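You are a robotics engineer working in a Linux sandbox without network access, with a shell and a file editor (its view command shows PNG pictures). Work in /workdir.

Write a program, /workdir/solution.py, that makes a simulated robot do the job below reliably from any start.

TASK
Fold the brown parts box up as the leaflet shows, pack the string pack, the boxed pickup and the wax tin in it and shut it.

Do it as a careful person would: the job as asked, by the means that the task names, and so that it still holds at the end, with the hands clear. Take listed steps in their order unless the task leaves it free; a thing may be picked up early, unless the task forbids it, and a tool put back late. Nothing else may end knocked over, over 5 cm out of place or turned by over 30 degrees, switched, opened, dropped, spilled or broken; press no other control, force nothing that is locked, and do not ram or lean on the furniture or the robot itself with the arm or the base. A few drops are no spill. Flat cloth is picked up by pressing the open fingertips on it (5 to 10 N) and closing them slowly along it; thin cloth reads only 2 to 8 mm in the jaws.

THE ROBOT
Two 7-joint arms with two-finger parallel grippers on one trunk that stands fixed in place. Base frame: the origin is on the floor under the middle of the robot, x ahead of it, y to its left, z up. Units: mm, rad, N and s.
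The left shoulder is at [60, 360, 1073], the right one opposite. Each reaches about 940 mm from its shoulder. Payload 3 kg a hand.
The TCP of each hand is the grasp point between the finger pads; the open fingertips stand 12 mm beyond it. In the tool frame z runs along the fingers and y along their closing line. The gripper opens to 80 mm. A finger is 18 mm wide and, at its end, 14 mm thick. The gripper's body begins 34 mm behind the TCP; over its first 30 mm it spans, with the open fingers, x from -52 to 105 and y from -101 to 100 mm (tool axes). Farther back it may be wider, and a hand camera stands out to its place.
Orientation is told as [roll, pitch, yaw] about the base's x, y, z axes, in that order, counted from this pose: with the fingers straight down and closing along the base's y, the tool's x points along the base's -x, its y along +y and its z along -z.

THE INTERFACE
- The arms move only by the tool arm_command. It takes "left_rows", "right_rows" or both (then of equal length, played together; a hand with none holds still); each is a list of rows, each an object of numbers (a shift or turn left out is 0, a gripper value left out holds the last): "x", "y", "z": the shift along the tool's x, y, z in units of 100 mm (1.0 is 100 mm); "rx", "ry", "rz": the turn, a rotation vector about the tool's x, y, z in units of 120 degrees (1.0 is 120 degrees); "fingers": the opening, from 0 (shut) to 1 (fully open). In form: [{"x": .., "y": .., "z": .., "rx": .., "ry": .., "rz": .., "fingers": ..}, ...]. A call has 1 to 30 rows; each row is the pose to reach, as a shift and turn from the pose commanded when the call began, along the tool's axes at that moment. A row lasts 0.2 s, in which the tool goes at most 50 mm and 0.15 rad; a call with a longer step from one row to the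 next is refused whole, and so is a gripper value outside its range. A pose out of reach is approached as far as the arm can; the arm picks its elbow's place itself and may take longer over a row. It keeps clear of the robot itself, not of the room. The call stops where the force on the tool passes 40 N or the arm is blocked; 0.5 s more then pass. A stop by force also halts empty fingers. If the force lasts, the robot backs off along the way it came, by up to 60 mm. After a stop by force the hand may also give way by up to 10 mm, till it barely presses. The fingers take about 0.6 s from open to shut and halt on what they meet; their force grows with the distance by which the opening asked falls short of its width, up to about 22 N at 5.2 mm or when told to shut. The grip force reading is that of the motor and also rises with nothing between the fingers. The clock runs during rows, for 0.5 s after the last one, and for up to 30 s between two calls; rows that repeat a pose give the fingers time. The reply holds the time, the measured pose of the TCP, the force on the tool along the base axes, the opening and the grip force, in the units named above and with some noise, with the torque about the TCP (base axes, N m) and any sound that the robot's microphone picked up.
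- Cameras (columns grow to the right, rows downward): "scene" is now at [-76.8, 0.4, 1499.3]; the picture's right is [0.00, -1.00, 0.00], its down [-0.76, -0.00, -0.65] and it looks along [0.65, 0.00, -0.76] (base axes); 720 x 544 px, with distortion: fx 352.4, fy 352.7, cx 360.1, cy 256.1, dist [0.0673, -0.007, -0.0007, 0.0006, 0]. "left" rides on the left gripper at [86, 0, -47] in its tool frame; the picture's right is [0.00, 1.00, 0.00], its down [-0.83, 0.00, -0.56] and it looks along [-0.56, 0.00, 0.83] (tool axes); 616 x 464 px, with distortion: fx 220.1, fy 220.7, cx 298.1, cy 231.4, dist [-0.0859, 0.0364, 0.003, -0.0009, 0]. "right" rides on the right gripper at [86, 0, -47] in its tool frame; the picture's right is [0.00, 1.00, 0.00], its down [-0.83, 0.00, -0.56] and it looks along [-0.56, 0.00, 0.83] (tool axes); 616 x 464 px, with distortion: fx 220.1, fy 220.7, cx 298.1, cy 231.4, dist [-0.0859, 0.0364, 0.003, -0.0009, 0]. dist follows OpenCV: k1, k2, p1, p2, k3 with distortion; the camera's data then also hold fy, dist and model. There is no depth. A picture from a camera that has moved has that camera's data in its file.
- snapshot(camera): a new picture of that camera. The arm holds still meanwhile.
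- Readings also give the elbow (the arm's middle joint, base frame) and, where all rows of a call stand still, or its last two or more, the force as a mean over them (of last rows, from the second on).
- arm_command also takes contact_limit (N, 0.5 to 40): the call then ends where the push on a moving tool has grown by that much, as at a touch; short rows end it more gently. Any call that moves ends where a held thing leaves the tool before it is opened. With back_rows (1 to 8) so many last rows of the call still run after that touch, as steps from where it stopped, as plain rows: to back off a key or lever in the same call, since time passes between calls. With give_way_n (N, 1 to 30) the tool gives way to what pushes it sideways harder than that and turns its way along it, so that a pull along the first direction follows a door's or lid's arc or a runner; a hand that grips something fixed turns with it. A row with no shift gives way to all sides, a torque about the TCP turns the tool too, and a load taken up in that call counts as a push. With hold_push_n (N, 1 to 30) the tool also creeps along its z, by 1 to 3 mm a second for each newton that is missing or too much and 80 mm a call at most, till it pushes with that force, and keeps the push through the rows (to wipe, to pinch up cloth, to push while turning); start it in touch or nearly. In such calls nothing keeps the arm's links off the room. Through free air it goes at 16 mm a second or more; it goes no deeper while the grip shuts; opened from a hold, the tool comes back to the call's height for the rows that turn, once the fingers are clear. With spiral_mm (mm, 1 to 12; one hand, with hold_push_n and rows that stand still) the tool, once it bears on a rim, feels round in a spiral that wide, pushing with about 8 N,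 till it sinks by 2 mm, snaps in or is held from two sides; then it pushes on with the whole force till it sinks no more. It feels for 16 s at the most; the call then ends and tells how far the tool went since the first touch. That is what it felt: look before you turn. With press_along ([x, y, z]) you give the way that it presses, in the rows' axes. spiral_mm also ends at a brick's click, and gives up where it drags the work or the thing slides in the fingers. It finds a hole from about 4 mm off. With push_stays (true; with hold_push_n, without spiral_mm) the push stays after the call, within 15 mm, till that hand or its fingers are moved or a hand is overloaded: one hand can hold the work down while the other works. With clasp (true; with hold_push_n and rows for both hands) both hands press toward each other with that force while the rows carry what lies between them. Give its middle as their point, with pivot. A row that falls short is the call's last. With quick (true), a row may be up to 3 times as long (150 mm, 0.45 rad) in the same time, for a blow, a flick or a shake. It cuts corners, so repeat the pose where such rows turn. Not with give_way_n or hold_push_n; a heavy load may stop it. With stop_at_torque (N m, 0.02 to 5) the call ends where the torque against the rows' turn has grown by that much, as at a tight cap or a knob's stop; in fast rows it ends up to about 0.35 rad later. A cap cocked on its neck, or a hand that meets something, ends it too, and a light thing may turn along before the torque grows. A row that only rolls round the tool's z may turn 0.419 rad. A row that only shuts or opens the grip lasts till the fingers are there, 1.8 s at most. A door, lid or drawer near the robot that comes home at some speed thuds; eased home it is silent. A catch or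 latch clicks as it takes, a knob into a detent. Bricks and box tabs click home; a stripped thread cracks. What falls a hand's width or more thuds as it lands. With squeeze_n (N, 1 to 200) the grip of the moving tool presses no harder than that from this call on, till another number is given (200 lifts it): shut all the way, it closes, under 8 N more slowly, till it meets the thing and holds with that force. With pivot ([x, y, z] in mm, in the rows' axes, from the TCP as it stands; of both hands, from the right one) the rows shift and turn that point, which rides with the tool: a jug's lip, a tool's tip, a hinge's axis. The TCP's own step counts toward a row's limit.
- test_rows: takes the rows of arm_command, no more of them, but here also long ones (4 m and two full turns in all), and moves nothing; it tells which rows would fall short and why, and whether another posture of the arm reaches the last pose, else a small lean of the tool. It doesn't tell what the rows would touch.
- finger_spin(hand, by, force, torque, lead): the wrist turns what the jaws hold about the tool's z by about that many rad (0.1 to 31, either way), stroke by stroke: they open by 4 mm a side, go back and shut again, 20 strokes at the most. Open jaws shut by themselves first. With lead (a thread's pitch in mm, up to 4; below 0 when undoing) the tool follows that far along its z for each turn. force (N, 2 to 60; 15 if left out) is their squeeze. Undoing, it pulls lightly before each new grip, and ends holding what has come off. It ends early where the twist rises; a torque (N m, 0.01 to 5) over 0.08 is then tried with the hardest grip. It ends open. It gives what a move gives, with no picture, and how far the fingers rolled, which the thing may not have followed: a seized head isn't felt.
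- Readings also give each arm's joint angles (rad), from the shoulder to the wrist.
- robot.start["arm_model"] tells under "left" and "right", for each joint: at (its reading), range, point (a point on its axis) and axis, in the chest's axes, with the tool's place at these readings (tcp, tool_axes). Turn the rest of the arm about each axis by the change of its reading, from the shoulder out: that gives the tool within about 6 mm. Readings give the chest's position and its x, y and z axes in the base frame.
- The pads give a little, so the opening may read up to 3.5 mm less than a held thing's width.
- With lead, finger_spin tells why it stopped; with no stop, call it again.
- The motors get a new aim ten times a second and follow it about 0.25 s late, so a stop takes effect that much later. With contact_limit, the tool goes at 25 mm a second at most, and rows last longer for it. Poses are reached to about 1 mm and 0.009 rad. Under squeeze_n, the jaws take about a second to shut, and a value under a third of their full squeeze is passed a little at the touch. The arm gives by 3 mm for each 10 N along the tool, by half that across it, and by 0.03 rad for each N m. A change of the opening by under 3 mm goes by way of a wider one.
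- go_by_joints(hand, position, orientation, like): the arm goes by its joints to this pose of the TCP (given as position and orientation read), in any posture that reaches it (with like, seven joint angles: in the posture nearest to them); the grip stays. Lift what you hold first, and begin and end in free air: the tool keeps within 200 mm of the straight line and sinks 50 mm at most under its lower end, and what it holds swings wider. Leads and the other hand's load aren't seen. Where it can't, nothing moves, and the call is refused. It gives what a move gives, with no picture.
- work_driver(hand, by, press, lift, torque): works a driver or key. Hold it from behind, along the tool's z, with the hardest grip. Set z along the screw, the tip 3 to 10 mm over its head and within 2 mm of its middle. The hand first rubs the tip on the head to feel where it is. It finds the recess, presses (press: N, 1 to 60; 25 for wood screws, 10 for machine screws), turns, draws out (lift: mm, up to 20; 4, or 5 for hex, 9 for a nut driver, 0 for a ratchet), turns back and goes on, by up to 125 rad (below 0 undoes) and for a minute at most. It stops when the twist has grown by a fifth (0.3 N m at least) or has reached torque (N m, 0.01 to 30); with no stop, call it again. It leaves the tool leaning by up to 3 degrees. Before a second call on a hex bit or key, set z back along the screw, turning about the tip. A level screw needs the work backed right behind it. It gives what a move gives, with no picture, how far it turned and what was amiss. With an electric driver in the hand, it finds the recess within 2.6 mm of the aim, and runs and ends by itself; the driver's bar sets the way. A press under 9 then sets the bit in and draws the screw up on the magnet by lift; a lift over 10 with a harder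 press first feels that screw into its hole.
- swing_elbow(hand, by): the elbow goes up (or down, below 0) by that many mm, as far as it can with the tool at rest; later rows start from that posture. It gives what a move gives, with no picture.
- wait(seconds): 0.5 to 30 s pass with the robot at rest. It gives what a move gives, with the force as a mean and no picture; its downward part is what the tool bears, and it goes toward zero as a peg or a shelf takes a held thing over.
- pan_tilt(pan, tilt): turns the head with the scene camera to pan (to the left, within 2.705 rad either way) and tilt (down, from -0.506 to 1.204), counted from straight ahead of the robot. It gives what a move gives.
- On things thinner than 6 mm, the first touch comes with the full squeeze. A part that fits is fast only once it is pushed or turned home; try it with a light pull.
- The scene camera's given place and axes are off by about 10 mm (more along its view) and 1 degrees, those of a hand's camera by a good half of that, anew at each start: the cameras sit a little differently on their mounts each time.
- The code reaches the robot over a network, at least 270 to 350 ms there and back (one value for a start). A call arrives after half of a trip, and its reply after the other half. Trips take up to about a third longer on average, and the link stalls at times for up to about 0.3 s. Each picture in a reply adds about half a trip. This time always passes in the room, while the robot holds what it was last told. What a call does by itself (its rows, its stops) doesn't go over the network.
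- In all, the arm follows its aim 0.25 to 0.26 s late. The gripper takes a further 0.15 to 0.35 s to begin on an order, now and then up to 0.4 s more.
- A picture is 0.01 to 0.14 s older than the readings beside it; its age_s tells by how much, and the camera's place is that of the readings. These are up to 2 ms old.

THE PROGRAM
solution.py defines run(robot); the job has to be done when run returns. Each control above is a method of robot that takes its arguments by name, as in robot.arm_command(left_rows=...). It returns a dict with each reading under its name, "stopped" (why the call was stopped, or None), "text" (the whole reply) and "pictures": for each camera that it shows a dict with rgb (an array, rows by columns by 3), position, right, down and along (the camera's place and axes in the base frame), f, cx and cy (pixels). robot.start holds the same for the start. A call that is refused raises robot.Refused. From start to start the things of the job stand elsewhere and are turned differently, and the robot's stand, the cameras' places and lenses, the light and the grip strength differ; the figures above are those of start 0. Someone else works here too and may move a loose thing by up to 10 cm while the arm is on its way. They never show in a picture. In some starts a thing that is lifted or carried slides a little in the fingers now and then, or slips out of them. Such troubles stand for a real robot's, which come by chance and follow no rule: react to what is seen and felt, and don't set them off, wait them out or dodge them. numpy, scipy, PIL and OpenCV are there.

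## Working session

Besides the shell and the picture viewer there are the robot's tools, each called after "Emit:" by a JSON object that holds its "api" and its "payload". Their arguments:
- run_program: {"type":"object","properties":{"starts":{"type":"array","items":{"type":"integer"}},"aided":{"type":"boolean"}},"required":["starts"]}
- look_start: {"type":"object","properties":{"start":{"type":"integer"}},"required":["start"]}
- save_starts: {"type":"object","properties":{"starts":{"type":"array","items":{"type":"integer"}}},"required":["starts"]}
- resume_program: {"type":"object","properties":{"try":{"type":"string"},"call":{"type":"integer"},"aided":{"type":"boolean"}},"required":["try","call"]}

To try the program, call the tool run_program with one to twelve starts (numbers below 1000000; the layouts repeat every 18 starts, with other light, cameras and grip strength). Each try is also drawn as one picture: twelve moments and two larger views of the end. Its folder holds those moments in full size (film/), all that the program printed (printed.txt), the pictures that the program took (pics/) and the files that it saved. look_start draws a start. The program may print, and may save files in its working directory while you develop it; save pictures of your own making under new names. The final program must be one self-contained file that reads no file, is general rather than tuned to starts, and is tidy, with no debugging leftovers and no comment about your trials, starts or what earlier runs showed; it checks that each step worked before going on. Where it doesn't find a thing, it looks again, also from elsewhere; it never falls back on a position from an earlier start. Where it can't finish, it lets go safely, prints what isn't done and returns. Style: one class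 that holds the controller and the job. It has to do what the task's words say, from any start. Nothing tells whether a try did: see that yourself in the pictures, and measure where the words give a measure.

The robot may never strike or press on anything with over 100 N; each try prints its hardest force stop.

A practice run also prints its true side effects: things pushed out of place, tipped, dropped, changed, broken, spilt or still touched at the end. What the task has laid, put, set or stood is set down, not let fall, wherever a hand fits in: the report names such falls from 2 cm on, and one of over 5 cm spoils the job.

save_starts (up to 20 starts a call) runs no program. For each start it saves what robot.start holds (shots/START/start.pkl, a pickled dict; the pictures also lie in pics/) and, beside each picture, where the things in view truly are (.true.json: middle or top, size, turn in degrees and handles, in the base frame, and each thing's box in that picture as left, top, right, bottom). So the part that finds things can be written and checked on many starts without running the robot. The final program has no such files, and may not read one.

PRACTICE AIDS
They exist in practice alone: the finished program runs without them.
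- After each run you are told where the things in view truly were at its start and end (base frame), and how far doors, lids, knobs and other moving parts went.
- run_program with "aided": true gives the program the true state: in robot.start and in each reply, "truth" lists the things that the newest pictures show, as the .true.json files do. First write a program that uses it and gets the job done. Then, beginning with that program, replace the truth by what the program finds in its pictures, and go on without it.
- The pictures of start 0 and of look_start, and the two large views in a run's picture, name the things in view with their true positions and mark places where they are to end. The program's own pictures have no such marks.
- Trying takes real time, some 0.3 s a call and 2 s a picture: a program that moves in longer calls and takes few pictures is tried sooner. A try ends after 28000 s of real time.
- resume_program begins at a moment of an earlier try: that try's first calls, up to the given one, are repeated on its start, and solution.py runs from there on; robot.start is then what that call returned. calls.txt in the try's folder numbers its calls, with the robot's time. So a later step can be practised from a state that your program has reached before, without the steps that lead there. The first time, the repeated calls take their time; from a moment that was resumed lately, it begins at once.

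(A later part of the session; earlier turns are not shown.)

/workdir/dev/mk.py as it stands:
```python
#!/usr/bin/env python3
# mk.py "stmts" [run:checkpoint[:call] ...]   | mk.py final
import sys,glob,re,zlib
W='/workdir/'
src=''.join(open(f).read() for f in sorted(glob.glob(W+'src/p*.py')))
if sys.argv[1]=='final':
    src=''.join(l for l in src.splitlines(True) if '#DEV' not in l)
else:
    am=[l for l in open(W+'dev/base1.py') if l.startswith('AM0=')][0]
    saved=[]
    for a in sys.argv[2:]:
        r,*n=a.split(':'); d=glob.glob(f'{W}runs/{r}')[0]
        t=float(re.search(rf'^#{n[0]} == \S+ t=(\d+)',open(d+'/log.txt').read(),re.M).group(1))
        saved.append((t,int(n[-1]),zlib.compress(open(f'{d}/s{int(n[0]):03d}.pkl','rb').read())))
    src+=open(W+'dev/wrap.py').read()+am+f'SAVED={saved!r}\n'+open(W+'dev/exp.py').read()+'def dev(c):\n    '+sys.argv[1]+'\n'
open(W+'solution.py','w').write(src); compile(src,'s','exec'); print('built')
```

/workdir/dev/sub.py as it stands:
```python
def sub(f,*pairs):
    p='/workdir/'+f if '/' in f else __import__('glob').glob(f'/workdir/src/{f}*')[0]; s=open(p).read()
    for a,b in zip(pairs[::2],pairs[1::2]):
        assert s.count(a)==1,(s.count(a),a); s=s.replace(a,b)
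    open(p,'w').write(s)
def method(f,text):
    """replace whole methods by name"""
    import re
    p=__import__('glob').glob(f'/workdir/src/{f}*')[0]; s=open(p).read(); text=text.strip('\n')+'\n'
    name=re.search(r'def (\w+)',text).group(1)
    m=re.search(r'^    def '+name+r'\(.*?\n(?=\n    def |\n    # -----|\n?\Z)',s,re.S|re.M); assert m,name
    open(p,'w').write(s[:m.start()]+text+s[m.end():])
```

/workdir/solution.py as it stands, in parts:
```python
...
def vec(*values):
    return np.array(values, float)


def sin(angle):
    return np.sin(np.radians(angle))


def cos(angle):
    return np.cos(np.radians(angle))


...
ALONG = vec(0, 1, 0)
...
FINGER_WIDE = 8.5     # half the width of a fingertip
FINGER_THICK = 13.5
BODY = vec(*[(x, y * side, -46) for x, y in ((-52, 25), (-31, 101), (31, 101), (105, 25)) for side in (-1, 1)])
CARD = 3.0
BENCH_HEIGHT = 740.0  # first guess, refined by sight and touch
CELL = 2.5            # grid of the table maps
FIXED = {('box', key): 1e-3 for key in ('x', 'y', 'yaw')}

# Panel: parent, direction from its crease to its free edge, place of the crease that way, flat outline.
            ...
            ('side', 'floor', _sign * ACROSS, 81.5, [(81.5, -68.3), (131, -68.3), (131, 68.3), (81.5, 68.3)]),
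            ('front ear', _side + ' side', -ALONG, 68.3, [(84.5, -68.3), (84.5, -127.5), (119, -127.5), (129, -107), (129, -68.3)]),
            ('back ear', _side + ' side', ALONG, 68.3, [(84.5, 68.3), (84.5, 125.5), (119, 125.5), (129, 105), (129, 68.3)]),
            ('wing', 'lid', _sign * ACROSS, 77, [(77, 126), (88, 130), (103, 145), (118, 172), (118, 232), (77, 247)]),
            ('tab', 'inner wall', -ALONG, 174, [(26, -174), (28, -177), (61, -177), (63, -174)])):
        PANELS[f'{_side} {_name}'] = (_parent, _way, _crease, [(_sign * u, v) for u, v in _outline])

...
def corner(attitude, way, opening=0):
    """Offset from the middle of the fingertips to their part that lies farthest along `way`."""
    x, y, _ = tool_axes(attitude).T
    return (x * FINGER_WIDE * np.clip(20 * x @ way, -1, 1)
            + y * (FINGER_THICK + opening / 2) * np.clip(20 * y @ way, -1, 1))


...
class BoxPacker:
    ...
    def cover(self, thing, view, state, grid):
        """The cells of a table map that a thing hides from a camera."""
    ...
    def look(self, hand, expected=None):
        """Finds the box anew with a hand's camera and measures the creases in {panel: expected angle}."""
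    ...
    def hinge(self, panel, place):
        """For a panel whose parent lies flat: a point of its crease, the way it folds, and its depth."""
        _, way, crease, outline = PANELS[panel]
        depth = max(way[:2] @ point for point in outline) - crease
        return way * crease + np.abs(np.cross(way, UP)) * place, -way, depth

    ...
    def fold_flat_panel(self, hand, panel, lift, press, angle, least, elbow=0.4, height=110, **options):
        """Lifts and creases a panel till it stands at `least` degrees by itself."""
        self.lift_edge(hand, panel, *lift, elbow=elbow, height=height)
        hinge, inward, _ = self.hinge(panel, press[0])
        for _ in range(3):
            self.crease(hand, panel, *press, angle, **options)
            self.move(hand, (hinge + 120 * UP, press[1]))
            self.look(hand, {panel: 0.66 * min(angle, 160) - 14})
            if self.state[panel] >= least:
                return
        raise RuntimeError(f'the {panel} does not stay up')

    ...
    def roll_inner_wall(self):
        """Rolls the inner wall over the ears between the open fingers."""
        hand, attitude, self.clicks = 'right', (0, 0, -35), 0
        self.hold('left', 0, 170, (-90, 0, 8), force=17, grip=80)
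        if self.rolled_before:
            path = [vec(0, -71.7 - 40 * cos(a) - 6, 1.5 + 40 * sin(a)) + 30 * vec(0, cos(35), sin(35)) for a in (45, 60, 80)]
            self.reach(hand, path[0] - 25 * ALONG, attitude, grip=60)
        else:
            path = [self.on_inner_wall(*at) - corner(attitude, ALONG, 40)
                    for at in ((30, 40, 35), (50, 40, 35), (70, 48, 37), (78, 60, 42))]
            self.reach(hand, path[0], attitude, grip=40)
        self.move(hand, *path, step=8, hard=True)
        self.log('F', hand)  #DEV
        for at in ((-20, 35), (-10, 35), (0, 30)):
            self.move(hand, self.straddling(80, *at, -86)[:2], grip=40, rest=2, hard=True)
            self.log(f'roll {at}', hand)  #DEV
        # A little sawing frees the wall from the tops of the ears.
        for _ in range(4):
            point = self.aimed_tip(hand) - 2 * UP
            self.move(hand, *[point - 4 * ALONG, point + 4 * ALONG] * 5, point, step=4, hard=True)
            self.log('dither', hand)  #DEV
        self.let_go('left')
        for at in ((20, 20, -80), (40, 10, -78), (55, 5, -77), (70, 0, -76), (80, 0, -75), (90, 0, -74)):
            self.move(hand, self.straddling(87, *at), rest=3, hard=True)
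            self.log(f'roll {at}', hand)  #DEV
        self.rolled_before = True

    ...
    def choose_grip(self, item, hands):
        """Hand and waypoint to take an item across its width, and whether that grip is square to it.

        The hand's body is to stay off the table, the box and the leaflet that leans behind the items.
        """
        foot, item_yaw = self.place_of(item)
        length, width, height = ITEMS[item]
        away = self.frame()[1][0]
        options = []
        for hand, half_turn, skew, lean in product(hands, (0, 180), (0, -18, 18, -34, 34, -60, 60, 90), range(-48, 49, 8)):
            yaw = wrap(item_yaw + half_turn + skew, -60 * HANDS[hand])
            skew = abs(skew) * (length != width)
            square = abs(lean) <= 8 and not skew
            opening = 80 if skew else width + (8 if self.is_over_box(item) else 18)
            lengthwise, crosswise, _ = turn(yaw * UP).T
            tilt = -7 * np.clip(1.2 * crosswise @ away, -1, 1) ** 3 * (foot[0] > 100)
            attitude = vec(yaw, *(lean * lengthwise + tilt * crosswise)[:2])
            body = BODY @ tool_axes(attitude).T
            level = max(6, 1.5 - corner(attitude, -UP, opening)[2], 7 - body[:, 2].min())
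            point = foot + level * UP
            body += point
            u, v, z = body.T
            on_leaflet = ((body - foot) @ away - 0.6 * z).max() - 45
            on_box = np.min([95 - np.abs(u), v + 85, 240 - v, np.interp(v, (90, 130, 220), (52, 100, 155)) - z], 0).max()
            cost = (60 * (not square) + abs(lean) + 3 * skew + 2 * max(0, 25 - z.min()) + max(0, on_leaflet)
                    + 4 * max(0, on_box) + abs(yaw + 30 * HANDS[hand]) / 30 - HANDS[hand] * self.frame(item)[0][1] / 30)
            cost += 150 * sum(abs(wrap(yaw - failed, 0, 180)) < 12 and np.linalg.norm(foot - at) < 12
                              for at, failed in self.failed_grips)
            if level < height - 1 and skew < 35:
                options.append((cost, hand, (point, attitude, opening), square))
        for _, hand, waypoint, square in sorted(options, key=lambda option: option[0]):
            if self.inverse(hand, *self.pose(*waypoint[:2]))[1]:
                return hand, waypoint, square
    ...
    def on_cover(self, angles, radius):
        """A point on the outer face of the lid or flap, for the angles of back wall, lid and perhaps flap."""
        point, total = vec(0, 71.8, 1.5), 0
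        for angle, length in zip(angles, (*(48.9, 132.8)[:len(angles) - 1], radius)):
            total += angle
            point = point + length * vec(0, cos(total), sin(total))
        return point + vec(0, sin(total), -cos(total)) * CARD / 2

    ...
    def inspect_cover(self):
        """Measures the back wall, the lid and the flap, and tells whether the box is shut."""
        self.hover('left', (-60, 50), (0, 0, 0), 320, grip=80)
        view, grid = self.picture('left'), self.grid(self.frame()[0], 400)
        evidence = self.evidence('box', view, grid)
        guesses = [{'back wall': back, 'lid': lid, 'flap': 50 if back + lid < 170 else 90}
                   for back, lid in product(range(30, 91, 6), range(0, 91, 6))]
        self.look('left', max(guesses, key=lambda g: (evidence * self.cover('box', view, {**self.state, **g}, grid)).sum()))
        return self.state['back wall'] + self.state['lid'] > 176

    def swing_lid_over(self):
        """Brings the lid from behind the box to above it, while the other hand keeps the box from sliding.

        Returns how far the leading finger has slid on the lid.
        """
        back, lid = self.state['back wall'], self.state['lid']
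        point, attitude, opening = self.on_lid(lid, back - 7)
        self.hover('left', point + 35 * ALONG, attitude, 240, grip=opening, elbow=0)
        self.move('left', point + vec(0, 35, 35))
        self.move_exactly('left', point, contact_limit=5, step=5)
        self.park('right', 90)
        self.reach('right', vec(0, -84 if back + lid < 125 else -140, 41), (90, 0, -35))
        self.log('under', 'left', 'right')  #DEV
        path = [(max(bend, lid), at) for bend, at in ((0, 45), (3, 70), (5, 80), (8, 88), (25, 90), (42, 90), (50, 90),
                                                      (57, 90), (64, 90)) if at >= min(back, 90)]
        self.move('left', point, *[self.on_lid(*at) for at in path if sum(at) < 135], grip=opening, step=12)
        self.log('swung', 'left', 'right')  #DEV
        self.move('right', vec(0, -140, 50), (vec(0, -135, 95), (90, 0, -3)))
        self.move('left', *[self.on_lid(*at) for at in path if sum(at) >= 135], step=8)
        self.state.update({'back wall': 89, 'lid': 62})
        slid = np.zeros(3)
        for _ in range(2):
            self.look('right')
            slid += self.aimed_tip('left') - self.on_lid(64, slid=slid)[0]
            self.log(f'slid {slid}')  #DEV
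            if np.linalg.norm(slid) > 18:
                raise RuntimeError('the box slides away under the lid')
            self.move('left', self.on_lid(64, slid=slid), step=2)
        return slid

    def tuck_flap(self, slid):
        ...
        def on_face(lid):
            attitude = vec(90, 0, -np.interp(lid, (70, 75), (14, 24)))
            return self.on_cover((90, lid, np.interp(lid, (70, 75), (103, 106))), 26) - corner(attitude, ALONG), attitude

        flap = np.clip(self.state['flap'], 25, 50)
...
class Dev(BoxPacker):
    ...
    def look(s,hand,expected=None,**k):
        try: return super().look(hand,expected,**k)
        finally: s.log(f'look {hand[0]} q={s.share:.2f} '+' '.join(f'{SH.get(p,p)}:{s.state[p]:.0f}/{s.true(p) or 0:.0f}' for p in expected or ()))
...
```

```bash
cd /workdir && for f in $(grep -lE 'pack.*J=0.0[0-9]?[lr]7' runs/061*/log.txt); do echo $f; grep -E 'grip |gripped|nearer|== pack' $f | cut -c1-90; done; grep -h 'fold_near_side.*J=0.0' runs/061*/log.txt -H | cut -c1-80
```

```text
runs/061_start45/log.txt
#470 grip string pack left [240.4   0.8   6. ] [-196.9  -23.     6.9] False box[-0.3 -1.7]
#483 gripped 51.9 [-196.6  -23.     6.8] L[239 2 5] F[0 -1 0] g52 box[-0.3 -1.7]y0.6 
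#483 nearer [190. 150.   6.] box[-0.3 -1.7]y0.6 
#491 grip string pack left [189.  147.6   6. ] [-193.    -7.8    1.8] True box[-0.1 -0.8]y
#502 gripped 52.0 [-196.4   -7.7    2.2] L[188 149 6] F[-0 0 0] g52 box[-0.1 -0.8]y0.6 
#526 == pack_string_pack t=1135 real=805 J=0.02l7 box[-0.2 0.4]y0.5 Ns=89 Fs=89 NBe=92 FBe
#527 grip boxed pickup right [ 225.4 -121.    15.5] [141.4 -38.6  28.6] False box[-0.2 0.4
#538 gripped 45.3 [140.6 -38.2  29.1] R[226 -121 16] F[-0 1 3] g45 box[-0.2 0.4]y0.5 
#538 nearer [ 130.  -190.    15.6] box[-0.2 0.4]y0.5 
#547 grip boxed pickup right [ 142.4 -201.1    6. ] [-37.   -0.9  -1.1] True box[-0.2 0.4]
#560 gripped 45.8 [-37.3  -0.9  -1.2] R[146 -202 6] F[-1 -1 0] g46 box[-0.2 0.4]y0.5 
#583 == pack_boxed_pickup t=1248 real=875 J=0.31r4 box[0.7 -0.2]y0.5 Ns=89 Fs=89 NFe=90 NB
#584 grip wax tin right [  81.2 -299.7    6. ] [9.9 0.  0. ] True box[0.7 -0.2]y0.5 
#595 gripped 47.9 [10.  0.  0.] R[83 -299 7] F[-1 0 0] g48 box[0.7 -0.2]y0.5 
#624 == pack_wax_tin t=1320 real=926 J=0.31r4 box[1.5 0.6]y0.5 Ns=89 Fs=89 NFe=90 NBe=92 F
runs/061_start46/log.txt
#526 grip string pack left [227.3  62.4   7.5] [-83.7  -7.   -0.8] True box[-1.4 -1.3]y0.1
#537 gripped 52.2 [-82.4  -6.9  -0.9] L[228 59 9] F[-1 0 0] g52 box[-1.4 -1.3]y0.1 
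#560 == pack_string_pack t=1182 real=814 J=0.31l4 box[-0.8 -0.1]y0.2 Ns=89 Fs=89 NBe=92 FB
#561 grip boxed pickup right [214.2 -72.1   6. ] [195.4 -23.4  -5.6] False box[-0.8 -0.1]y
#572 gripped 45.8 [197.1 -23.2  -6.1] R[210 -73 6] F[0 0 0] g46 box[-0.8 -0.1]y0.2 
#572 nearer [  70. -190.    6.] box[-0.8 -0.1]y0.2 
#580 grip boxed pickup right [  70.7 -190.3    6. ] [16.5  0.   0. ] True box[-0.8 -0.1]y0
#593 gripped 45.6 [16.8  0.   0. ] R[70 -191 6] F[-0 1 1] g46 box[-0.8 -0.1]y0.2 
#616 == pack_boxed_pickup t=1296 real=884 J=0.0r7 box[-0.3 -1.8]y0.1 Ns=89 Fs=89 NFe=90 NB
#617 grip wax tin right [ 155.2 -255.5    6. ] [ 9.6 -0.1  0.4] True box[-0.3 -1.8]y0.1 
#628 gripped 47.8 [ 8.6 -0.   0.3] R[153 -254 6] F[0 0 -0] g48 box[-0.3 -1.8]y0.1 
#646 == pack_wax_tin t=1350 real=917 J=0.31r4 box[0.3 -0.7]y-0.1 Ns=89 Fs=89 NFe=90 NBe=92
runs/061_start42/log.txt:#78 == fold_near_side t=152 real=108 J=0.06r4 box[-3.2 
runs/061_start47/log.txt:#82 == fold_near_side t=157 real=113 J=0.03r6 box[-2.1 
```

```bash
cd /workdir && cat > /tmp/e.py <<'E'
from sub import *
sub('p0',"""            ('front ear', _side + ' side', -ALONG, 68.3, [(84.5, -68.3), (84.5, -127.5), (119, -127.5), (129, -107), (129, -68.3)]),
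            ('back ear', _side + ' side', ALONG, 68.3, [(84.5, 68.3), (84.5, 125.5), (119, 125.5), (129, 105), (129, 68.3)]),
""","""            ('front ear', _side + ' side', -ALONG, 68.3,
             [(84.5, -68.3), (84.5, -127.5), (119, -127.5), (129, -107), (129, -68.3)]),
            ('back ear', _side + ' side', ALONG, 68.3,
             [(84.5, 68.3), (84.5, 125.5), (119, 125.5), (129, 105), (129, 68.3)]),
""",
"""FINGER_THICK = 13.5
BODY =""","""FINGER_THICK = 13.5
# Corners of the underside of the gripper's body, from the fingertips along the tool's axes.
BODY =""",
"CARD = 3.0\n","CARD = 3.0            # thickness\n",
"FIXED = {('box', key): 1e-3 for key in ('x', 'y', 'yaw')}\n","FIXED = {('box', key): 1e-3 for key in ('x', 'y', 'yaw')}  # keeps the box in place during a fit\n")
sub('p3',"""            path = [vec(0, -71.7 - 40 * cos(a) - 6, 1.5 + 40 * sin(a)) + 30 * vec(0, cos(35), sin(35)) for a in (45, 60, 80)]
""","""            path = [vec(0, -77.7 - 40 * cos(a), 1.5 + 40 * sin(a)) + 30 * vec(0, cos(35), sin(35))
                    for a in (45, 60, 80)]
""")
sub('p4',"""        for hand, half_turn, skew, lean in product(hands, (0, 180), (0, -18, 18, -34, 34, -60, 60, 90), range(-48, 49, 8)):
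""","""        for hand, half_turn, skew, lean in product(hands, (0, 180), (0, -18, 18, -34, 34, -60, 60, 90),
                                                   range(-48, 49, 8)):
""",
"""            on_box = np.min([95 - np.abs(u), v + 85, 240 - v, np.interp(v, (90, 130, 220), (52, 100, 155)) - z], 0).max()
""","""            box_top = np.interp(v, (90, 130, 220), (52, 100, 155))
            on_box = np.min([95 - np.abs(u), v + 85, 240 - v, box_top - z], 0).max()
""")
sub('p5',"""        self.look('left', max(guesses, key=lambda g: (evidence * self.cover('box', view, {**self.state, **g}, grid)).sum()))
""","""        scores = [(evidence * self.cover('box', view, {**self.state, **guess}, grid)).sum() for guess in guesses]
        self.look('left', guesses[np.argmax(scores)])
""")
E
dev/py /tmp/e.py && dev/mk.py final && awk 'length>120{print FNR": "length}' solution.py; cat > /tmp/u.py <<'E'
import ast,re
s=open('/workdir/solution.py').read(); t=ast.parse(s)
for f in ast.walk(t):
    if isinstance(f,ast.FunctionDef):
        st={n.id for n in ast.walk(f) if isinstance(n,ast.Name) and isinstance(n.ctx,ast.Store)}|{a.arg for a in f.args.args+f.args.kwonlyargs}
        ld={n.id for n in ast.walk(f) if isinstance(n,ast.Name) and isinstance(n.ctx,ast.Load)}
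        if st-ld-{'_','self'}: print(f.name,st-ld-{'_','self'})
        if len(re.findall(r'\b'+f.name+r'\b',s))<2: print('unused def',f.name)
for n in t.body:
    if isinstance(n,ast.Assign) and len(re.findall(r'\b'+n.targets[0].id+r'\b',s))<2: print('unused',n.targets[0].id)
E
python3 /tmp/u.py; grep -nE 'truth|pickle|open\(|log\(|DEV|mark\(|fine\(' solution.py; grep -n '#' solution.py | grep -v -- '-----' | cut -c1-140; wc -l solution.py
```

```text
built
1337: 121
unused def __init__
fold_flat_panel {'inward'}
402:        red, green, blue = np.moveaxis(np.log(view['rgb'].astype(np.float32) + 6), -1, 0)
44:TIP = 12.4            # fingertips beyond the TCP
45:FINGER_WIDE = 8.5     # half the width of a fingertip
47:# Corners of the underside of the gripper's body, from the fingertips along the tool's axes.
49:CARD = 3.0            # thickness
50:BENCH_HEIGHT = 740.0  # first guess, refined by sight and touch
51:CELL = 2.5            # grid of the table maps
52:FIXED = {('box', key): 1e-3 for key in ('x', 'y', 'yaw')}  # keeps the box in place during a fit
54:# Panel: parent, direction from its crease to its free edge, place of the crease that way, flat outline.
55:# The floor can rock on its back edge till the back wall lies on the table.
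76:# Item: length, width, height.
78:# Item in the box: its turn, where it is set down, where it ends.
426:                # Close up, the pickup's glossy black may flare, but it keeps a purplish tinge.
712:            # Beyond the table's edge the fingertip would sink and push on the table instead.
911:        # A little sawing frees the wall from the tops of the ears.
1421 solution.py
```

```bash
cd /workdir && cat > /tmp/e.py <<'E'
from sub import *
sub('p3',"        hinge, inward, _ = self.hinge(panel, press[0])\n","        hinge = self.hinge(panel, press[0])[0]\n",
'''        """Lifts and creases a panel till it stands at `least` degrees by itself."""
''','''        """Lifts and creases a panel till it stands at `least` degrees by itself.

        `lift` and `press` give the place along the crease and the hand's attitudes for these two parts.
        """
''')
sub('p5',"""        path = [(max(bend, lid), at) for bend, at in ((0, 45), (3, 70), (5, 80), (8, 88), (25, 90), (42, 90), (50, 90),
                                                      (57, 90), (64, 90)) if at >= min(back, 90)]
""","""        stages = (0, 45), (3, 70), (5, 80), (8, 88), (25, 90), (42, 90), (50, 90), (57, 90), (64, 90)
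        path = [(max(bend, lid), at) for bend, at in stages if at >= min(back, 90)]
""",
"""            return self.on_cover((90, lid, np.interp(lid, (70, 75), (103, 106))), 26) - corner(attitude, ALONG), attitude
""","""            face = self.on_cover((90, lid, np.interp(lid, (70, 75), (103, 106))), 26)
            return face - corner(attitude, ALONG), attitude
""")
E
dev/py /tmp/e.py && dev/mk.py final && awk 'length>120{print FNR": "length}' solution.py; python3 /tmp/u.py; md5sum solution.py
```

```text
built
unused def __init__
39e29091a1fb142c9a035411910fdf0b  solution.py
```

Emit:
{"api": "run_program", "payload": {"starts": [1000,1001,1002,1003,1004,1005,1006,1007,1008,1009]}}

```text
start 1000: the program ran to its end; ended at 1292 s after 626 calls; force stops 0; side effects: none; picture: runs/062_start1000/film.png
truly, at the start (base frame, mm): brown parts box middle [612.0, -101.0, 741.0], turned -13.0 degrees; string pack middle [829.0, 139.0, 748.0], turned 106.0 degrees; brown parts box inside top [612.0, -99.0, 743.0], turned -13.0 degrees; boxed pickup middle [834.0, 7.0, 750.0], turned 26.0 degrees; wax tin middle [800.0, -181.0, 749.0], turned 155.0 degrees; brown parts box lid flap middle [671.0, 166.0, 741.0], turned to 0.0 degrees (shut 90.0, open 0.0); brown parts box lid middle [652.0, 82.0, 741.0], turned to 0.0 degrees (shut 90.0, open 0.0); brown parts box left lid wing middle [560.0, 106.0, 741.0], turned to 0.0 degrees (shut 90.0, open 0.0); brown parts box right lid wing middle [746.0, 64.0, 741.0], turned to 0.0 degrees (shut 90.0, open 0.0); brown parts box inner wall middle [578.0, -249.0, 741.0], turned to 0.0 degrees (shut 90.0, open 0.0); brown parts box wall top middle [584.0, -222.0, 741.0], turned to -0.0 degrees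 (shut 90.0, open 0.0); brown parts box back wall middle [633.0, -7.0, 741.0], turned to -0.0 degrees (shut 90.0, open 0.0); brown parts box left back ear middle [529.0, 16.0, 741.0], turned to 0.0 degrees (shut 90.0, open 0.0); brown parts box front wall middle [591.0, -195.0, 741.0], turned to -0.0 degrees (shut 90.0, open 0.0); brown parts box right front ear middle [694.0, -219.0, 741.0], turned to -0.0 degrees (shut 90.0, open 0.0); brown parts box left front ear middle [487.0, -173.0, 741.0], turned to -0.0 degrees (shut 90.0, open 0.0)
truly, at the end (base frame, mm): brown parts box inside top [606.0, 33.0, 743.0], turned 5.0 degrees; brown parts box back wall middle [600.0, 104.0, 766.0], turned to 87.5 degrees (shut 90.0, open 0.0); brown parts box left lid wing middle [529.0, 30.0, 770.0], turned to 89.0 degrees (shut 90.0, open 0.0); brown parts box left side middle [525.0, 25.0, 766.0], turned to 89.5 degrees (shut 90.0, open 0.0); brown parts box lid middle [606.0, 39.0, 789.0], turned to 94.1 degrees (shut 90.0, open 0.0); brown parts box wall top middle [612.0, -37.0, 791.0], turned to 89.6 degrees (shut 90.0, open 0.0); brown parts box front wall middle [612.0, -40.0, 766.0], turned to 89.4 degrees (shut 90.0, open 0.0); brown parts box inner wall middle [612.0, -33.0, 766.0], turned to 89.5 degrees (shut 90.0, open 0.0)
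truly, parts that move: brown parts box lid flap turns from 90 (shut) to 0 (open) degrees: 0 at the start, 0 to 107.3 on the way, 85.6 at the end; brown parts box lid turns from 90 (shut) to 0 (open) degrees: 0 at the start, -0.6 to 94.1 on the way, 94.1 at the end; brown parts box left lid wing turns from 90 (shut) to 0 (open) degrees: 0 at the start, 0 to 162.5 on the way, 89 at the end; brown parts box right lid wing turns from 90 (shut) to 0 (open) degrees: 0 at the start, 0 to 166.2 on the way, 90.7 at the end; brown parts box inner wall turns from 90 (shut) to 0 (open) degrees: 0 at the start, 0 to 123.9 on the way, 89.5 at the end; brown parts box wall top turns from 90 (shut) to 0 (open) degrees: -0 at the start, -0.2 to 91.1 on the way, 89.6 at the end; brown parts box back wall turns from 90 (shut) to 0 (open) degrees: -0 at the start, -0.8 to 90.6 on the way, 87.5 at the end; brown parts box left back ear turns from 90 (shut) to 0 (open) degrees: 0 at the start, -5 to 168.2 on the way, 89.5 at the end
The box is folded, packed and shut.

start 1001: the program ran to its end; ended at 152 s after 80 calls; force stops 0; side effects: none; picture: runs/062_start1001/film.png
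truly, at the start (base frame, mm): brown parts box middle [457.0, -107.0, 741.0], turned -11.0 degrees; string pack middle [637.0, 174.0, 748.0], turned 104.0 degrees; brown parts box inside top [458.0, -106.0, 743.0], turned -11.0 degrees; boxed pickup middle [709.0, -37.0, 750.0], turned 154.0 degrees; wax tin middle [678.0, -210.0, 749.0], turned -90.0 degrees; brown parts box right front ear middle [542.0, -224.0, 741.0], turned to -0.0 degrees (shut 90.0, open 0.0); brown parts box lid flap middle [511.0, 161.0, 741.0], turned to 0.0 degrees (shut 90.0, open 0.0); brown parts box lid middle [494.0, 76.0, 741.0], turned to -0.0 degrees (shut 90.0, open 0.0); brown parts box right side middle [561.0, -128.0, 741.0], turned to -0.0 degrees (shut 90.0, open 0.0); brown parts box left lid wing middle [401.0, 98.0, 741.0], turned to 0.0 degrees (shut 90.0, open 0.0); brown parts box right lid wing middle [588.0, 60.0, 741.0], turned to 0.0 degrees (shut 90.0, open 0.0); brown parts box inner wall middle [428.0, -256.0, 741.0], turned to -0.0 degrees (shut 90.0, open 0.0); brown parts box wall top middle [433.0, -229.0, 741.0], turned to -0.0 degrees (shut 90.0, open 0.0); brown parts box front wall middle [438.0, -202.0, 741.0], turned to -0.0 degrees (shut 90.0, open 0.0); brown parts box back wall middle [476.0, -13.0, 741.0], turned to -0.0 degrees (shut 90.0, open 0.0); brown parts box left back ear middle [372.0, 7.0, 741.0], turned to 0.0 degrees (shut 90.0, open 0.0)
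truly, at the end (base frame, mm): brown parts box middle [460.0, -110.0, 741.0], turned -9.0 degrees; string pack middle [637.0, 174.0, 748.0], turned 104.0 degrees; brown parts box inside top [460.0, -108.0, 743.0], turned -9.0 degrees; boxed pickup middle [709.0, -37.0, 750.0], turned 154.0 degrees; wax tin middle [678.0, -210.0, 749.0], turned -90.0 degrees; brown parts box inner wall middle [437.0, -260.0, 742.0], turned to -0.0 degrees (shut 90.0, open 0.0); brown parts box left front ear middle [358.0, -193.0, 765.0], turned to -0.5 degrees (shut 90.0, open 0.0); brown parts box wall top middle [441.0, -233.0, 742.0], turned to -0.0 degrees (shut 90.0, open 0.0); brown parts box front wall middle [445.0, -205.0, 742.0], turned to 0.0 degrees (shut 90.0, open 0.0); brown parts box right front ear middle [550.0, -223.0, 742.0], turned to -0.0 degrees (shut 90.0, open 0.0); brown parts box left side middle [373.0, -97.0, 765.0], turned to 74.9 degrees (shut 90.0, open 0.0); brown parts box right side middle [565.0, -126.0, 742.0], turned to 0.9 degrees (shut 90.0, open 0.0); brown parts box left back ear middle [387.0, -2.0, 765.0], turned to -0.5 degrees (shut 90.0, open 0.0); brown parts box back wall middle [475.0, -15.0, 742.0], turned to 0.0 degrees (shut 90.0, open 0.0); brown parts box lid flap middle [502.0, 160.0, 741.0], turned to 0.0 degrees (shut 90.0, open 0.0); brown parts box right back ear middle [579.0, -32.0, 742.0], turned to 0.1 degrees (shut 90.0, open 0.0)
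truly, parts that move: brown parts box right front ear turns from 90 (shut) to 0 (open) degrees: -0 at the start, -0 to -0 on the way, -0 at the end; brown parts box lid flap turns from 90 (shut) to 0 (open) degrees: 0 at the start, 0 to 0 on the way, 0 at the end; brown parts box lid turns from 90 (shut) to 0 (open) degrees: -0 at the start, -0.2 to -0 on the way, -0 at the end; brown parts box right side turns from 90 (shut) to 0 (open) degrees: -0 at the start, -0 to 0.9 on the way, 0.9 at the end; brown parts box left lid wing turns from 90 (shut) to 0 (open) degrees: 0 at the start, 0 to 0 on the way, 0 at the end; brown parts box right lid wing turns from 90 (shut) to 0 (open) degrees: 0 at the start, 0 to 0 on the way, 0 at the end; brown parts box inner wall turns from 90 (shut) to 0 (open) degrees: -0 at the start, -0 to -0 on the way, -0 at the end; brown parts box wall top turns from 90 (shut) to 0 (open) degrees: -0 at the start, -0 to -0 on the way, -0 at the end
fold near side: stopped in row 7 (left hand): the arm was blocked (hand on something outside); the commanded pose is now the measured one
The right hand is held up: a pose is out of reach
fold near side: row 3 steps farther than a row can; nothing moved
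fold near side: row 3 steps farther than a row can; nothing moved
fold near side: row 3 steps farther than a row can; nothing moved
fold near side: row 3 steps farther than a row can; nothing moved
Not done: fold near side, square up, fold far side, fold front ears, fold back ears, raise front wall, lock front wall, raise back wall, fold near wing, fold far wing, crease flap, set tray down, pack string pack, pack boxed pickup, pack wax tin, shut
The hands could not be taken clear: row 3 steps farther than a row can; nothing moved

start 1002: the program ran to its end; ended at 1268 s after 617 calls; force stops 0; side effects: none; picture: runs/062_start1002/film.png
truly, at the start (base frame, mm): brown parts box middle [538.0, 61.0, 741.0], turned 18.0 degrees; string pack middle [739.0, 272.0, 748.0], turned -172.0 degrees; brown parts box inside top [537.0, 62.0, 743.0], turned 18.0 degrees; boxed pickup middle [784.0, 135.0, 750.0], turned -157.0 degrees; wax tin middle [765.0, -78.0, 749.0], turned -171.0 degrees; brown parts box right lid wing middle [571.0, 271.0, 741.0], turned to 0.0 degrees (shut 90.0, open 0.0); brown parts box lid flap middle [455.0, 322.0, 741.0], turned to 0.0 degrees (shut 90.0, open 0.0); brown parts box inner wall middle [583.0, -84.0, 741.0], turned to 0.0 degrees (shut 90.0, open 0.0); brown parts box lid middle [481.0, 239.0, 741.0], turned to 0.0 degrees (shut 90.0, open 0.0); brown parts box wall top middle [575.0, -58.0, 741.0], turned to -0.0 degrees (shut 90.0, open 0.0); brown parts box front wall middle [567.0, -31.0, 741.0], turned to -0.0 degrees (shut 90.0, open 0.0); brown parts box right back ear middle [610.0, 184.0, 741.0], turned to 0.0 degrees (shut 90.0, open 0.0); brown parts box right front ear middle [668.0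, 0.0, 741.0], turned to -0.0 degrees (shut 90.0, open 0.0); brown parts box back wall middle [509.0, 152.0, 741.0], turned to -0.0 degrees (shut 90.0, open 0.0); brown parts box left front ear middle [466.0, -64.0, 741.0], turned to -0.0 degrees (shut 90.0, open 0.0); brown parts box left lid wing middle [389.0, 213.0, 741.0], turned to 0.0 degrees (shut 90.0, open 0.0)
truly, at the end (base frame, mm): brown parts box inside top [547.0, 25.0, 743.0], turned 9.0 degrees; brown parts box back wall middle [536.0, 95.0, 766.0], turned to 87.5 degrees (shut 90.0, open 0.0); brown parts box wall top middle [558.0, -45.0, 791.0], turned to 90.0 degrees (shut 90.0, open 0.0); brown parts box front wall middle [559.0, -48.0, 766.0], turned to 89.4 degrees (shut 90.0, open 0.0); brown parts box lid middle [546.0, 30.0, 789.0], turned to 94.1 degrees (shut 90.0, open 0.0); brown parts box inner wall middle [557.0, -41.0, 766.0], turned to 89.2 degrees (shut 90.0, open 0.0); brown parts box left lid wing middle [471.0, 15.0, 770.0], turned to 90.8 degrees (shut 90.0, open 0.0); brown parts box left side middle [467.0, 10.0, 766.0], turned to 89.5 degrees (shut 90.0, open 0.0); brown parts box right side middle [628.0, 36.0, 766.0], turned to 89.5 degrees (shut 90.0, open 0.0)
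truly, parts that move: brown parts box right lid wing turns from 90 (shut) to 0 (open) degrees: 0 at the start, 0 to 168 on the way, 92.3 at the end; brown parts box lid flap turns from 90 (shut) to 0 (open) degrees: 0 at the start, 0 to 101.6 on the way, 85.6 at the end; brown parts box inner wall turns from 90 (shut) to 0 (open) degrees: 0 at the start, 0 to 122.5 on the way, 89.2 at the end; brown parts box lid turns from 90 (shut) to 0 (open) degrees: 0 at the start, -0.8 to 94.1 on the way, 94.1 at the end; brown parts box wall top turns from 90 (shut) to 0 (open) degrees: -0 at the start, -0.2 to 91.6 on the way, 90 at the end; brown parts box front wall turns from 90 (shut) to 0 (open) degrees: -0 at the start, -0.2 to 93.2 on the way, 89.4 at the end; brown parts box right back ear turns from 90 (shut) to 0 (open) degrees: 0 at the start, -9.6 to 166.4 on the way, 89.5 at the end; brown parts box right front ear turns from 90 (shut) to 0 (open) degrees: -0 at the start, -9.7 to 142.9 on the way, 89.6 at the end
The box is folded, packed and shut.

start 1003: the program ran to its end; ended at 1241 s after 604 calls; force stops 0; side effects: none; picture: runs/062_start1003/film.png
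truly, at the start (base frame, mm): brown parts box middle [543.0, 172.0, 741.0], turned 26.0 degrees; string pack middle [714.0, 337.0, 748.0], turned -127.0 degrees; brown parts box inside top [542.0, 174.0, 743.0], turned 26.0 degrees; boxed pickup middle [763.0, 147.0, 750.0], turned 163.0 degrees; wax tin middle [766.0, -9.0, 749.0], turned 51.0 degrees; brown parts box right lid wing middle [546.0, 385.0, 741.0], turned to 0.0 degrees (shut 90.0, open 0.0); brown parts box right back ear middle [596.0, 305.0, 741.0], turned to 0.0 degrees (shut 90.0, open 0.0); brown parts box lid middle [461.0, 341.0, 741.0], turned to -0.0 degrees (shut 90.0, open 0.0); brown parts box back wall middle [501.0, 259.0, 741.0], turned to -0.0 degrees (shut 90.0, open 0.0); brown parts box lid flap middle [423.0, 418.0, 741.0], turned to 0.0 degrees (shut 90.0, open 0.0); brown parts box right side middle [638.0, 219.0, 741.0], turned to -0.0 degrees (shut 90.0, open 0.0); brown parts box left front ear middle [490.0, 38.0, 741.0], turned to -0.0 degrees (shut 90.0, open 0.0); brown parts box left lid wing middle [374.0, 302.0, 741.0], turned to 0.0 degrees (shut 90.0, open 0.0); brown parts box inner wall middle [609.0, 36.0, 741.0], turned to -0.0 degrees (shut 90.0, open 0.0); brown parts box wall top middle [597.0, 61.0, 741.0], turned to -0.0 degrees (shut 90.0, open 0.0); brown parts box left back ear middle [406.0, 212.0, 741.0], turned to 0.0 degrees (shut 90.0, open 0.0)
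truly, at the end (base frame, mm): brown parts box inside top [554.0, 29.0, 743.0], turned 11.0 degrees; brown parts box back wall middle [540.0, 99.0, 766.0], turned to 87.6 degrees (shut 90.0, open 0.0); brown parts box wall top middle [568.0, -40.0, 791.0], turned to 89.4 degrees (shut 90.0, open 0.0); brown parts box lid middle [553.0, 35.0, 788.0], turned to 94.6 degrees (shut 90.0, open 0.0); brown parts box front wall middle [568.0, -43.0, 766.0], turned to 89.4 degrees (shut 90.0, open 0.0); brown parts box left lid wing middle [478.0, 17.0, 769.0], turned to 91.4 degrees (shut 90.0, open 0.0); brown parts box inner wall middle [567.0, -36.0, 766.0], turned to 89.8 degrees (shut 90.0, open 0.0); brown parts box left side middle [474.0, 11.0, 766.0], turned to 89.6 degrees (shut 90.0, open 0.0); brown parts box right side middle [634.0, 44.0, 766.0], turned to 89.6 degrees (shut 90.0, open 0.0)
truly, parts that move: brown parts box right lid wing turns from 90 (shut) to 0 (open) degrees: 0 at the start, 0 to 168.1 on the way, 92.4 at the end; brown parts box right back ear turns from 90 (shut) to 0 (open) degrees: 0 at the start, -9.7 to 167.3 on the way, 89.5 at the end; brown parts box lid turns from 90 (shut) to 0 (open) degrees: -0 at the start, -0.7 to 94.6 on the way, 94.6 at the end; brown parts box back wall turns from 90 (shut) to 0 (open) degrees: -0 at the start, -0.9 to 90.5 on the way, 87.6 at the end; brown parts box lid flap turns from 90 (shut) to 0 (open) degrees: 0 at the start, 0 to 104.6 on the way, 85.1 at the end; brown parts box right side turns from 90 (shut) to 0 (open) degrees: -0 at the start, -0 to 139.4 on the way, 89.6 at the end; brown parts box left front ear turns from 90 (shut) to 0 (open) degrees: -0 at the start, -10.5 to 145.3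 on the way, 89.6 at the end; brown parts box left lid wing turns from 90 (shut) to 0 (open) degrees: 0 at the start, -0.1 to 166 on the way, 91.4 at the end
The box is folded, packed and shut.

start 1004: the program ran to its end; ended at 1190 s after 568 calls; force stops 0; side effects: order strings was dropped, not set down; string pack was let fall 6 cm into its place; picture: runs/062_start1004/film.png
truly, at the start (base frame, mm): brown parts box middle [563.0, -55.0, 741.0], turned 21.0 degrees; string pack middle [769.0, 192.0, 748.0], turned -88.0 degrees; brown parts box inside top [562.0, -54.0, 743.0], turned 21.0 degrees; boxed pickup middle [716.0, 343.0, 750.0], turned 22.0 degrees; wax tin middle [756.0, 33.0, 749.0], turned 110.0 degrees; brown parts box lid flap middle [462.0, 199.0, 741.0], turned to 0.0 degrees (shut 90.0, open 0.0); brown parts box right lid wing middle [582.0, 157.0, 741.0], turned to 0.0 degrees (shut 90.0, open 0.0); brown parts box right front ear middle [697.0, -107.0, 741.0], turned to -0.0 degrees (shut 90.0, open 0.0); brown parts box front wall middle [598.0, -145.0, 741.0], turned to -0.0 degrees (shut 90.0, open 0.0); brown parts box wall top middle [608.0, -171.0, 741.0], turned to -0.0 degrees (shut 90.0, open 0.0); brown parts box inner wall middle [618.0, -196.0, 741.0], turned to 0.0 degrees (shut 90.0, open 0.0); brown parts box right side middle [661.0, -16.0, 741.0], turned to -0.0 degrees (shut 90.0, open 0.0); brown parts box lid middle [494.0, 119.0, 741.0], turned to 0.0 degrees (shut 90.0, open 0.0); brown parts box left front ear middle [500.0, -185.0, 741.0], turned to -0.0 degrees (shut 90.0, open 0.0); brown parts box left side middle [464.0, -94.0, 741.0], turned to -0.0 degrees (shut 90.0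, open 0.0); brown parts box right back ear middle [626.0, 73.0, 741.0], turned to 0.0 degrees (shut 90.0, open 0.0)
truly, at the end (base frame, mm): brown parts box middle [554.0, 22.0, 741.0], turned 12.0 degrees; string pack middle [750.0, 76.0, 762.0], turned -96.0 degrees; brown parts box inside top [554.0, 24.0, 743.0], turned 12.0 degrees; boxed pickup middle [716.0, 343.0, 750.0], turned 22.0 degrees; wax tin middle [756.0, 33.0, 749.0], turned 110.0 degrees; brown parts box lid flap middle [507.0, 242.0, 863.0], turned to 51.4 degrees (shut 90.0, open 0.0); brown parts box lid middle [519.0, 186.0, 806.0], turned to -0.6 degrees (shut 90.0, open 0.0); brown parts box left lid wing middle [445.0, 162.0, 823.0], turned to 90.5 degrees (shut 90.0, open 0.0); brown parts box right lid wing middle [595.0, 195.0, 823.0], turned to 92.6 degrees (shut 90.0, open 0.0); brown parts box back wall middle [535.0, 112.0, 755.0], turned to 34.3 degrees (shut 90.0, open 0.0); brown parts box left back ear middle [487.0, 77.0, 766.0], turned to 92.1 degrees (shut 90.0, open 0.0); brown parts box right back ear middle [593.0, 100.0, 766.0], turned to 92.0 degrees (shut 90.0, open 0.0); brown parts box wall top middle [568.0, -45.0, 791.0], turned to 90.0 degrees (shut 90.0, open 0.0); brown parts box front wall middle [569.0, -48.0, 766.0], turned to 89.4 degrees (shut 90.0, open 0.0); brown parts box inner wall middle [568.0, -41.0, 766.0], turned to 89.2 degrees (shut 90.0, open 0.0); brown parts box left side middle [474.0, 5.0, 766.0], turned to 89.3 degrees (shut 90.0, open 0.0)
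truly, parts that move: brown parts box lid flap turns from 90 (shut) to 0 (open) degrees: 0 at the start, 0 to 94 on the way, 51.4 at the end; brown parts box right lid wing turns from 90 (shut) to 0 (open) degrees: 0 at the start, 0 to 167.5 on the way, 92.6 at the end; brown parts box right front ear turns from 90 (shut) to 0 (open) degrees: -0 at the start, -11.1 to 143.2 on the way, 89.6 at the end; brown parts box front wall turns from 90 (shut) to 0 (open) degrees: -0 at the start, -0.2 to 91.9 on the way, 89.4 at the end; brown parts box wall top turns from 90 (shut) to 0 (open) degrees: -0 at the start, -0.2 to 91.1 on the way, 90 at the end; brown parts box inner wall turns from 90 (shut) to 0 (open) degrees: 0 at the start, 0 to 124 on the way, 89.2 at the end; brown parts box right side turns from 90 (shut) to 0 (open) degrees: -0 at the start, -0 to 140.1 on the way, 89.3 at the end; brown parts box lid turns from 90 (shut) to 0 (open) degrees: 0 at the start, -0.6 to 0.2 on the way, -0.6 at the end
pack string pack: the string pack is not between the fingers
pack string pack: the wax tin is not in sight
pack string pack: the wax tin is not in sight
pack string pack: the wax tin is not in sight
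pack string pack: the wax tin is not in sight
Not done: pack string pack, pack boxed pickup, pack wax tin, shut

start 1005: the program ran to its end; ended at 1334 s after 631 calls; force stops 0; side effects: none; picture: runs/062_start1005/film.png
truly, at the start (base frame, mm): brown parts box middle [607.0, 101.0, 741.0], turned 3.0 degrees; string pack middle [823.0, 222.0, 748.0], turned 82.0 degrees; brown parts box inside top [607.0, 103.0, 743.0], turned 3.0 degrees; boxed pickup middle [820.0, 55.0, 750.0], turned 53.0 degrees; wax tin middle [784.0, -44.0, 749.0], turned -38.0 degrees; brown parts box lid flap middle [593.0, 375.0, 741.0], turned to 0.0 degrees (shut 90.0, open 0.0); brown parts box inner wall middle [615.0, -50.0, 741.0], turned to 0.0 degrees (shut 90.0, open 0.0); brown parts box left lid wing middle [502.0, 286.0, 741.0], turned to 0.0 degrees (shut 90.0, open 0.0); brown parts box lid middle [597.0, 288.0, 741.0], turned to 0.0 degrees (shut 90.0, open 0.0); brown parts box wall top middle [613.0, -23.0, 741.0], turned to -0.0 degrees (shut 90.0, open 0.0); brown parts box left front ear middle [506.0, -1.0, 741.0], turned to -0.0 degrees (shut 90.0, open 0.0); brown parts box front wall middle [612.0, 5.0, 741.0], turned to -0.0 degrees (shut 90.0, open 0.0); brown parts box right lid wing middle [693.0, 296.0, 741.0], turned to 0.0 degrees (shut 90.0, open 0.0); brown parts box back wall middle [602.0, 197.0, 741.0], turned to -0.0 degrees (shut 90.0, open 0.0); brown parts box left back ear middle [496.0, 191.0, 741.0], turned to 0.0 degrees (shut 90.0, open 0.0); brown parts box right front ear middle [718.0, 9.0, 741.0], turned to -0.0 degrees (shut 90.0, open 0.0)
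truly, at the end (base frame, mm): brown parts box inside top [579.0, 38.0, 743.0], turned 6.0 degrees; brown parts box back wall middle [571.0, 108.0, 766.0], turned to 87.6 degrees (shut 90.0, open 0.0); brown parts box lid middle [578.0, 43.0, 787.0], turned to 95.2 degrees (shut 90.0, open 0.0); brown parts box left lid wing middle [502.0, 33.0, 769.0], turned to 91.5 degrees (shut 90.0, open 0.0); brown parts box left side middle [498.0, 27.0, 766.0], turned to 89.7 degrees (shut 90.0, open 0.0); brown parts box wall top middle [586.0, -32.0, 791.0], turned to 89.6 degrees (shut 90.0, open 0.0); brown parts box front wall middle [586.0, -36.0, 766.0], turned to 89.4 degrees (shut 90.0, open 0.0); brown parts box inner wall middle [586.0, -28.0, 766.0], turned to 89.5 degrees (shut 90.0, open 0.0)
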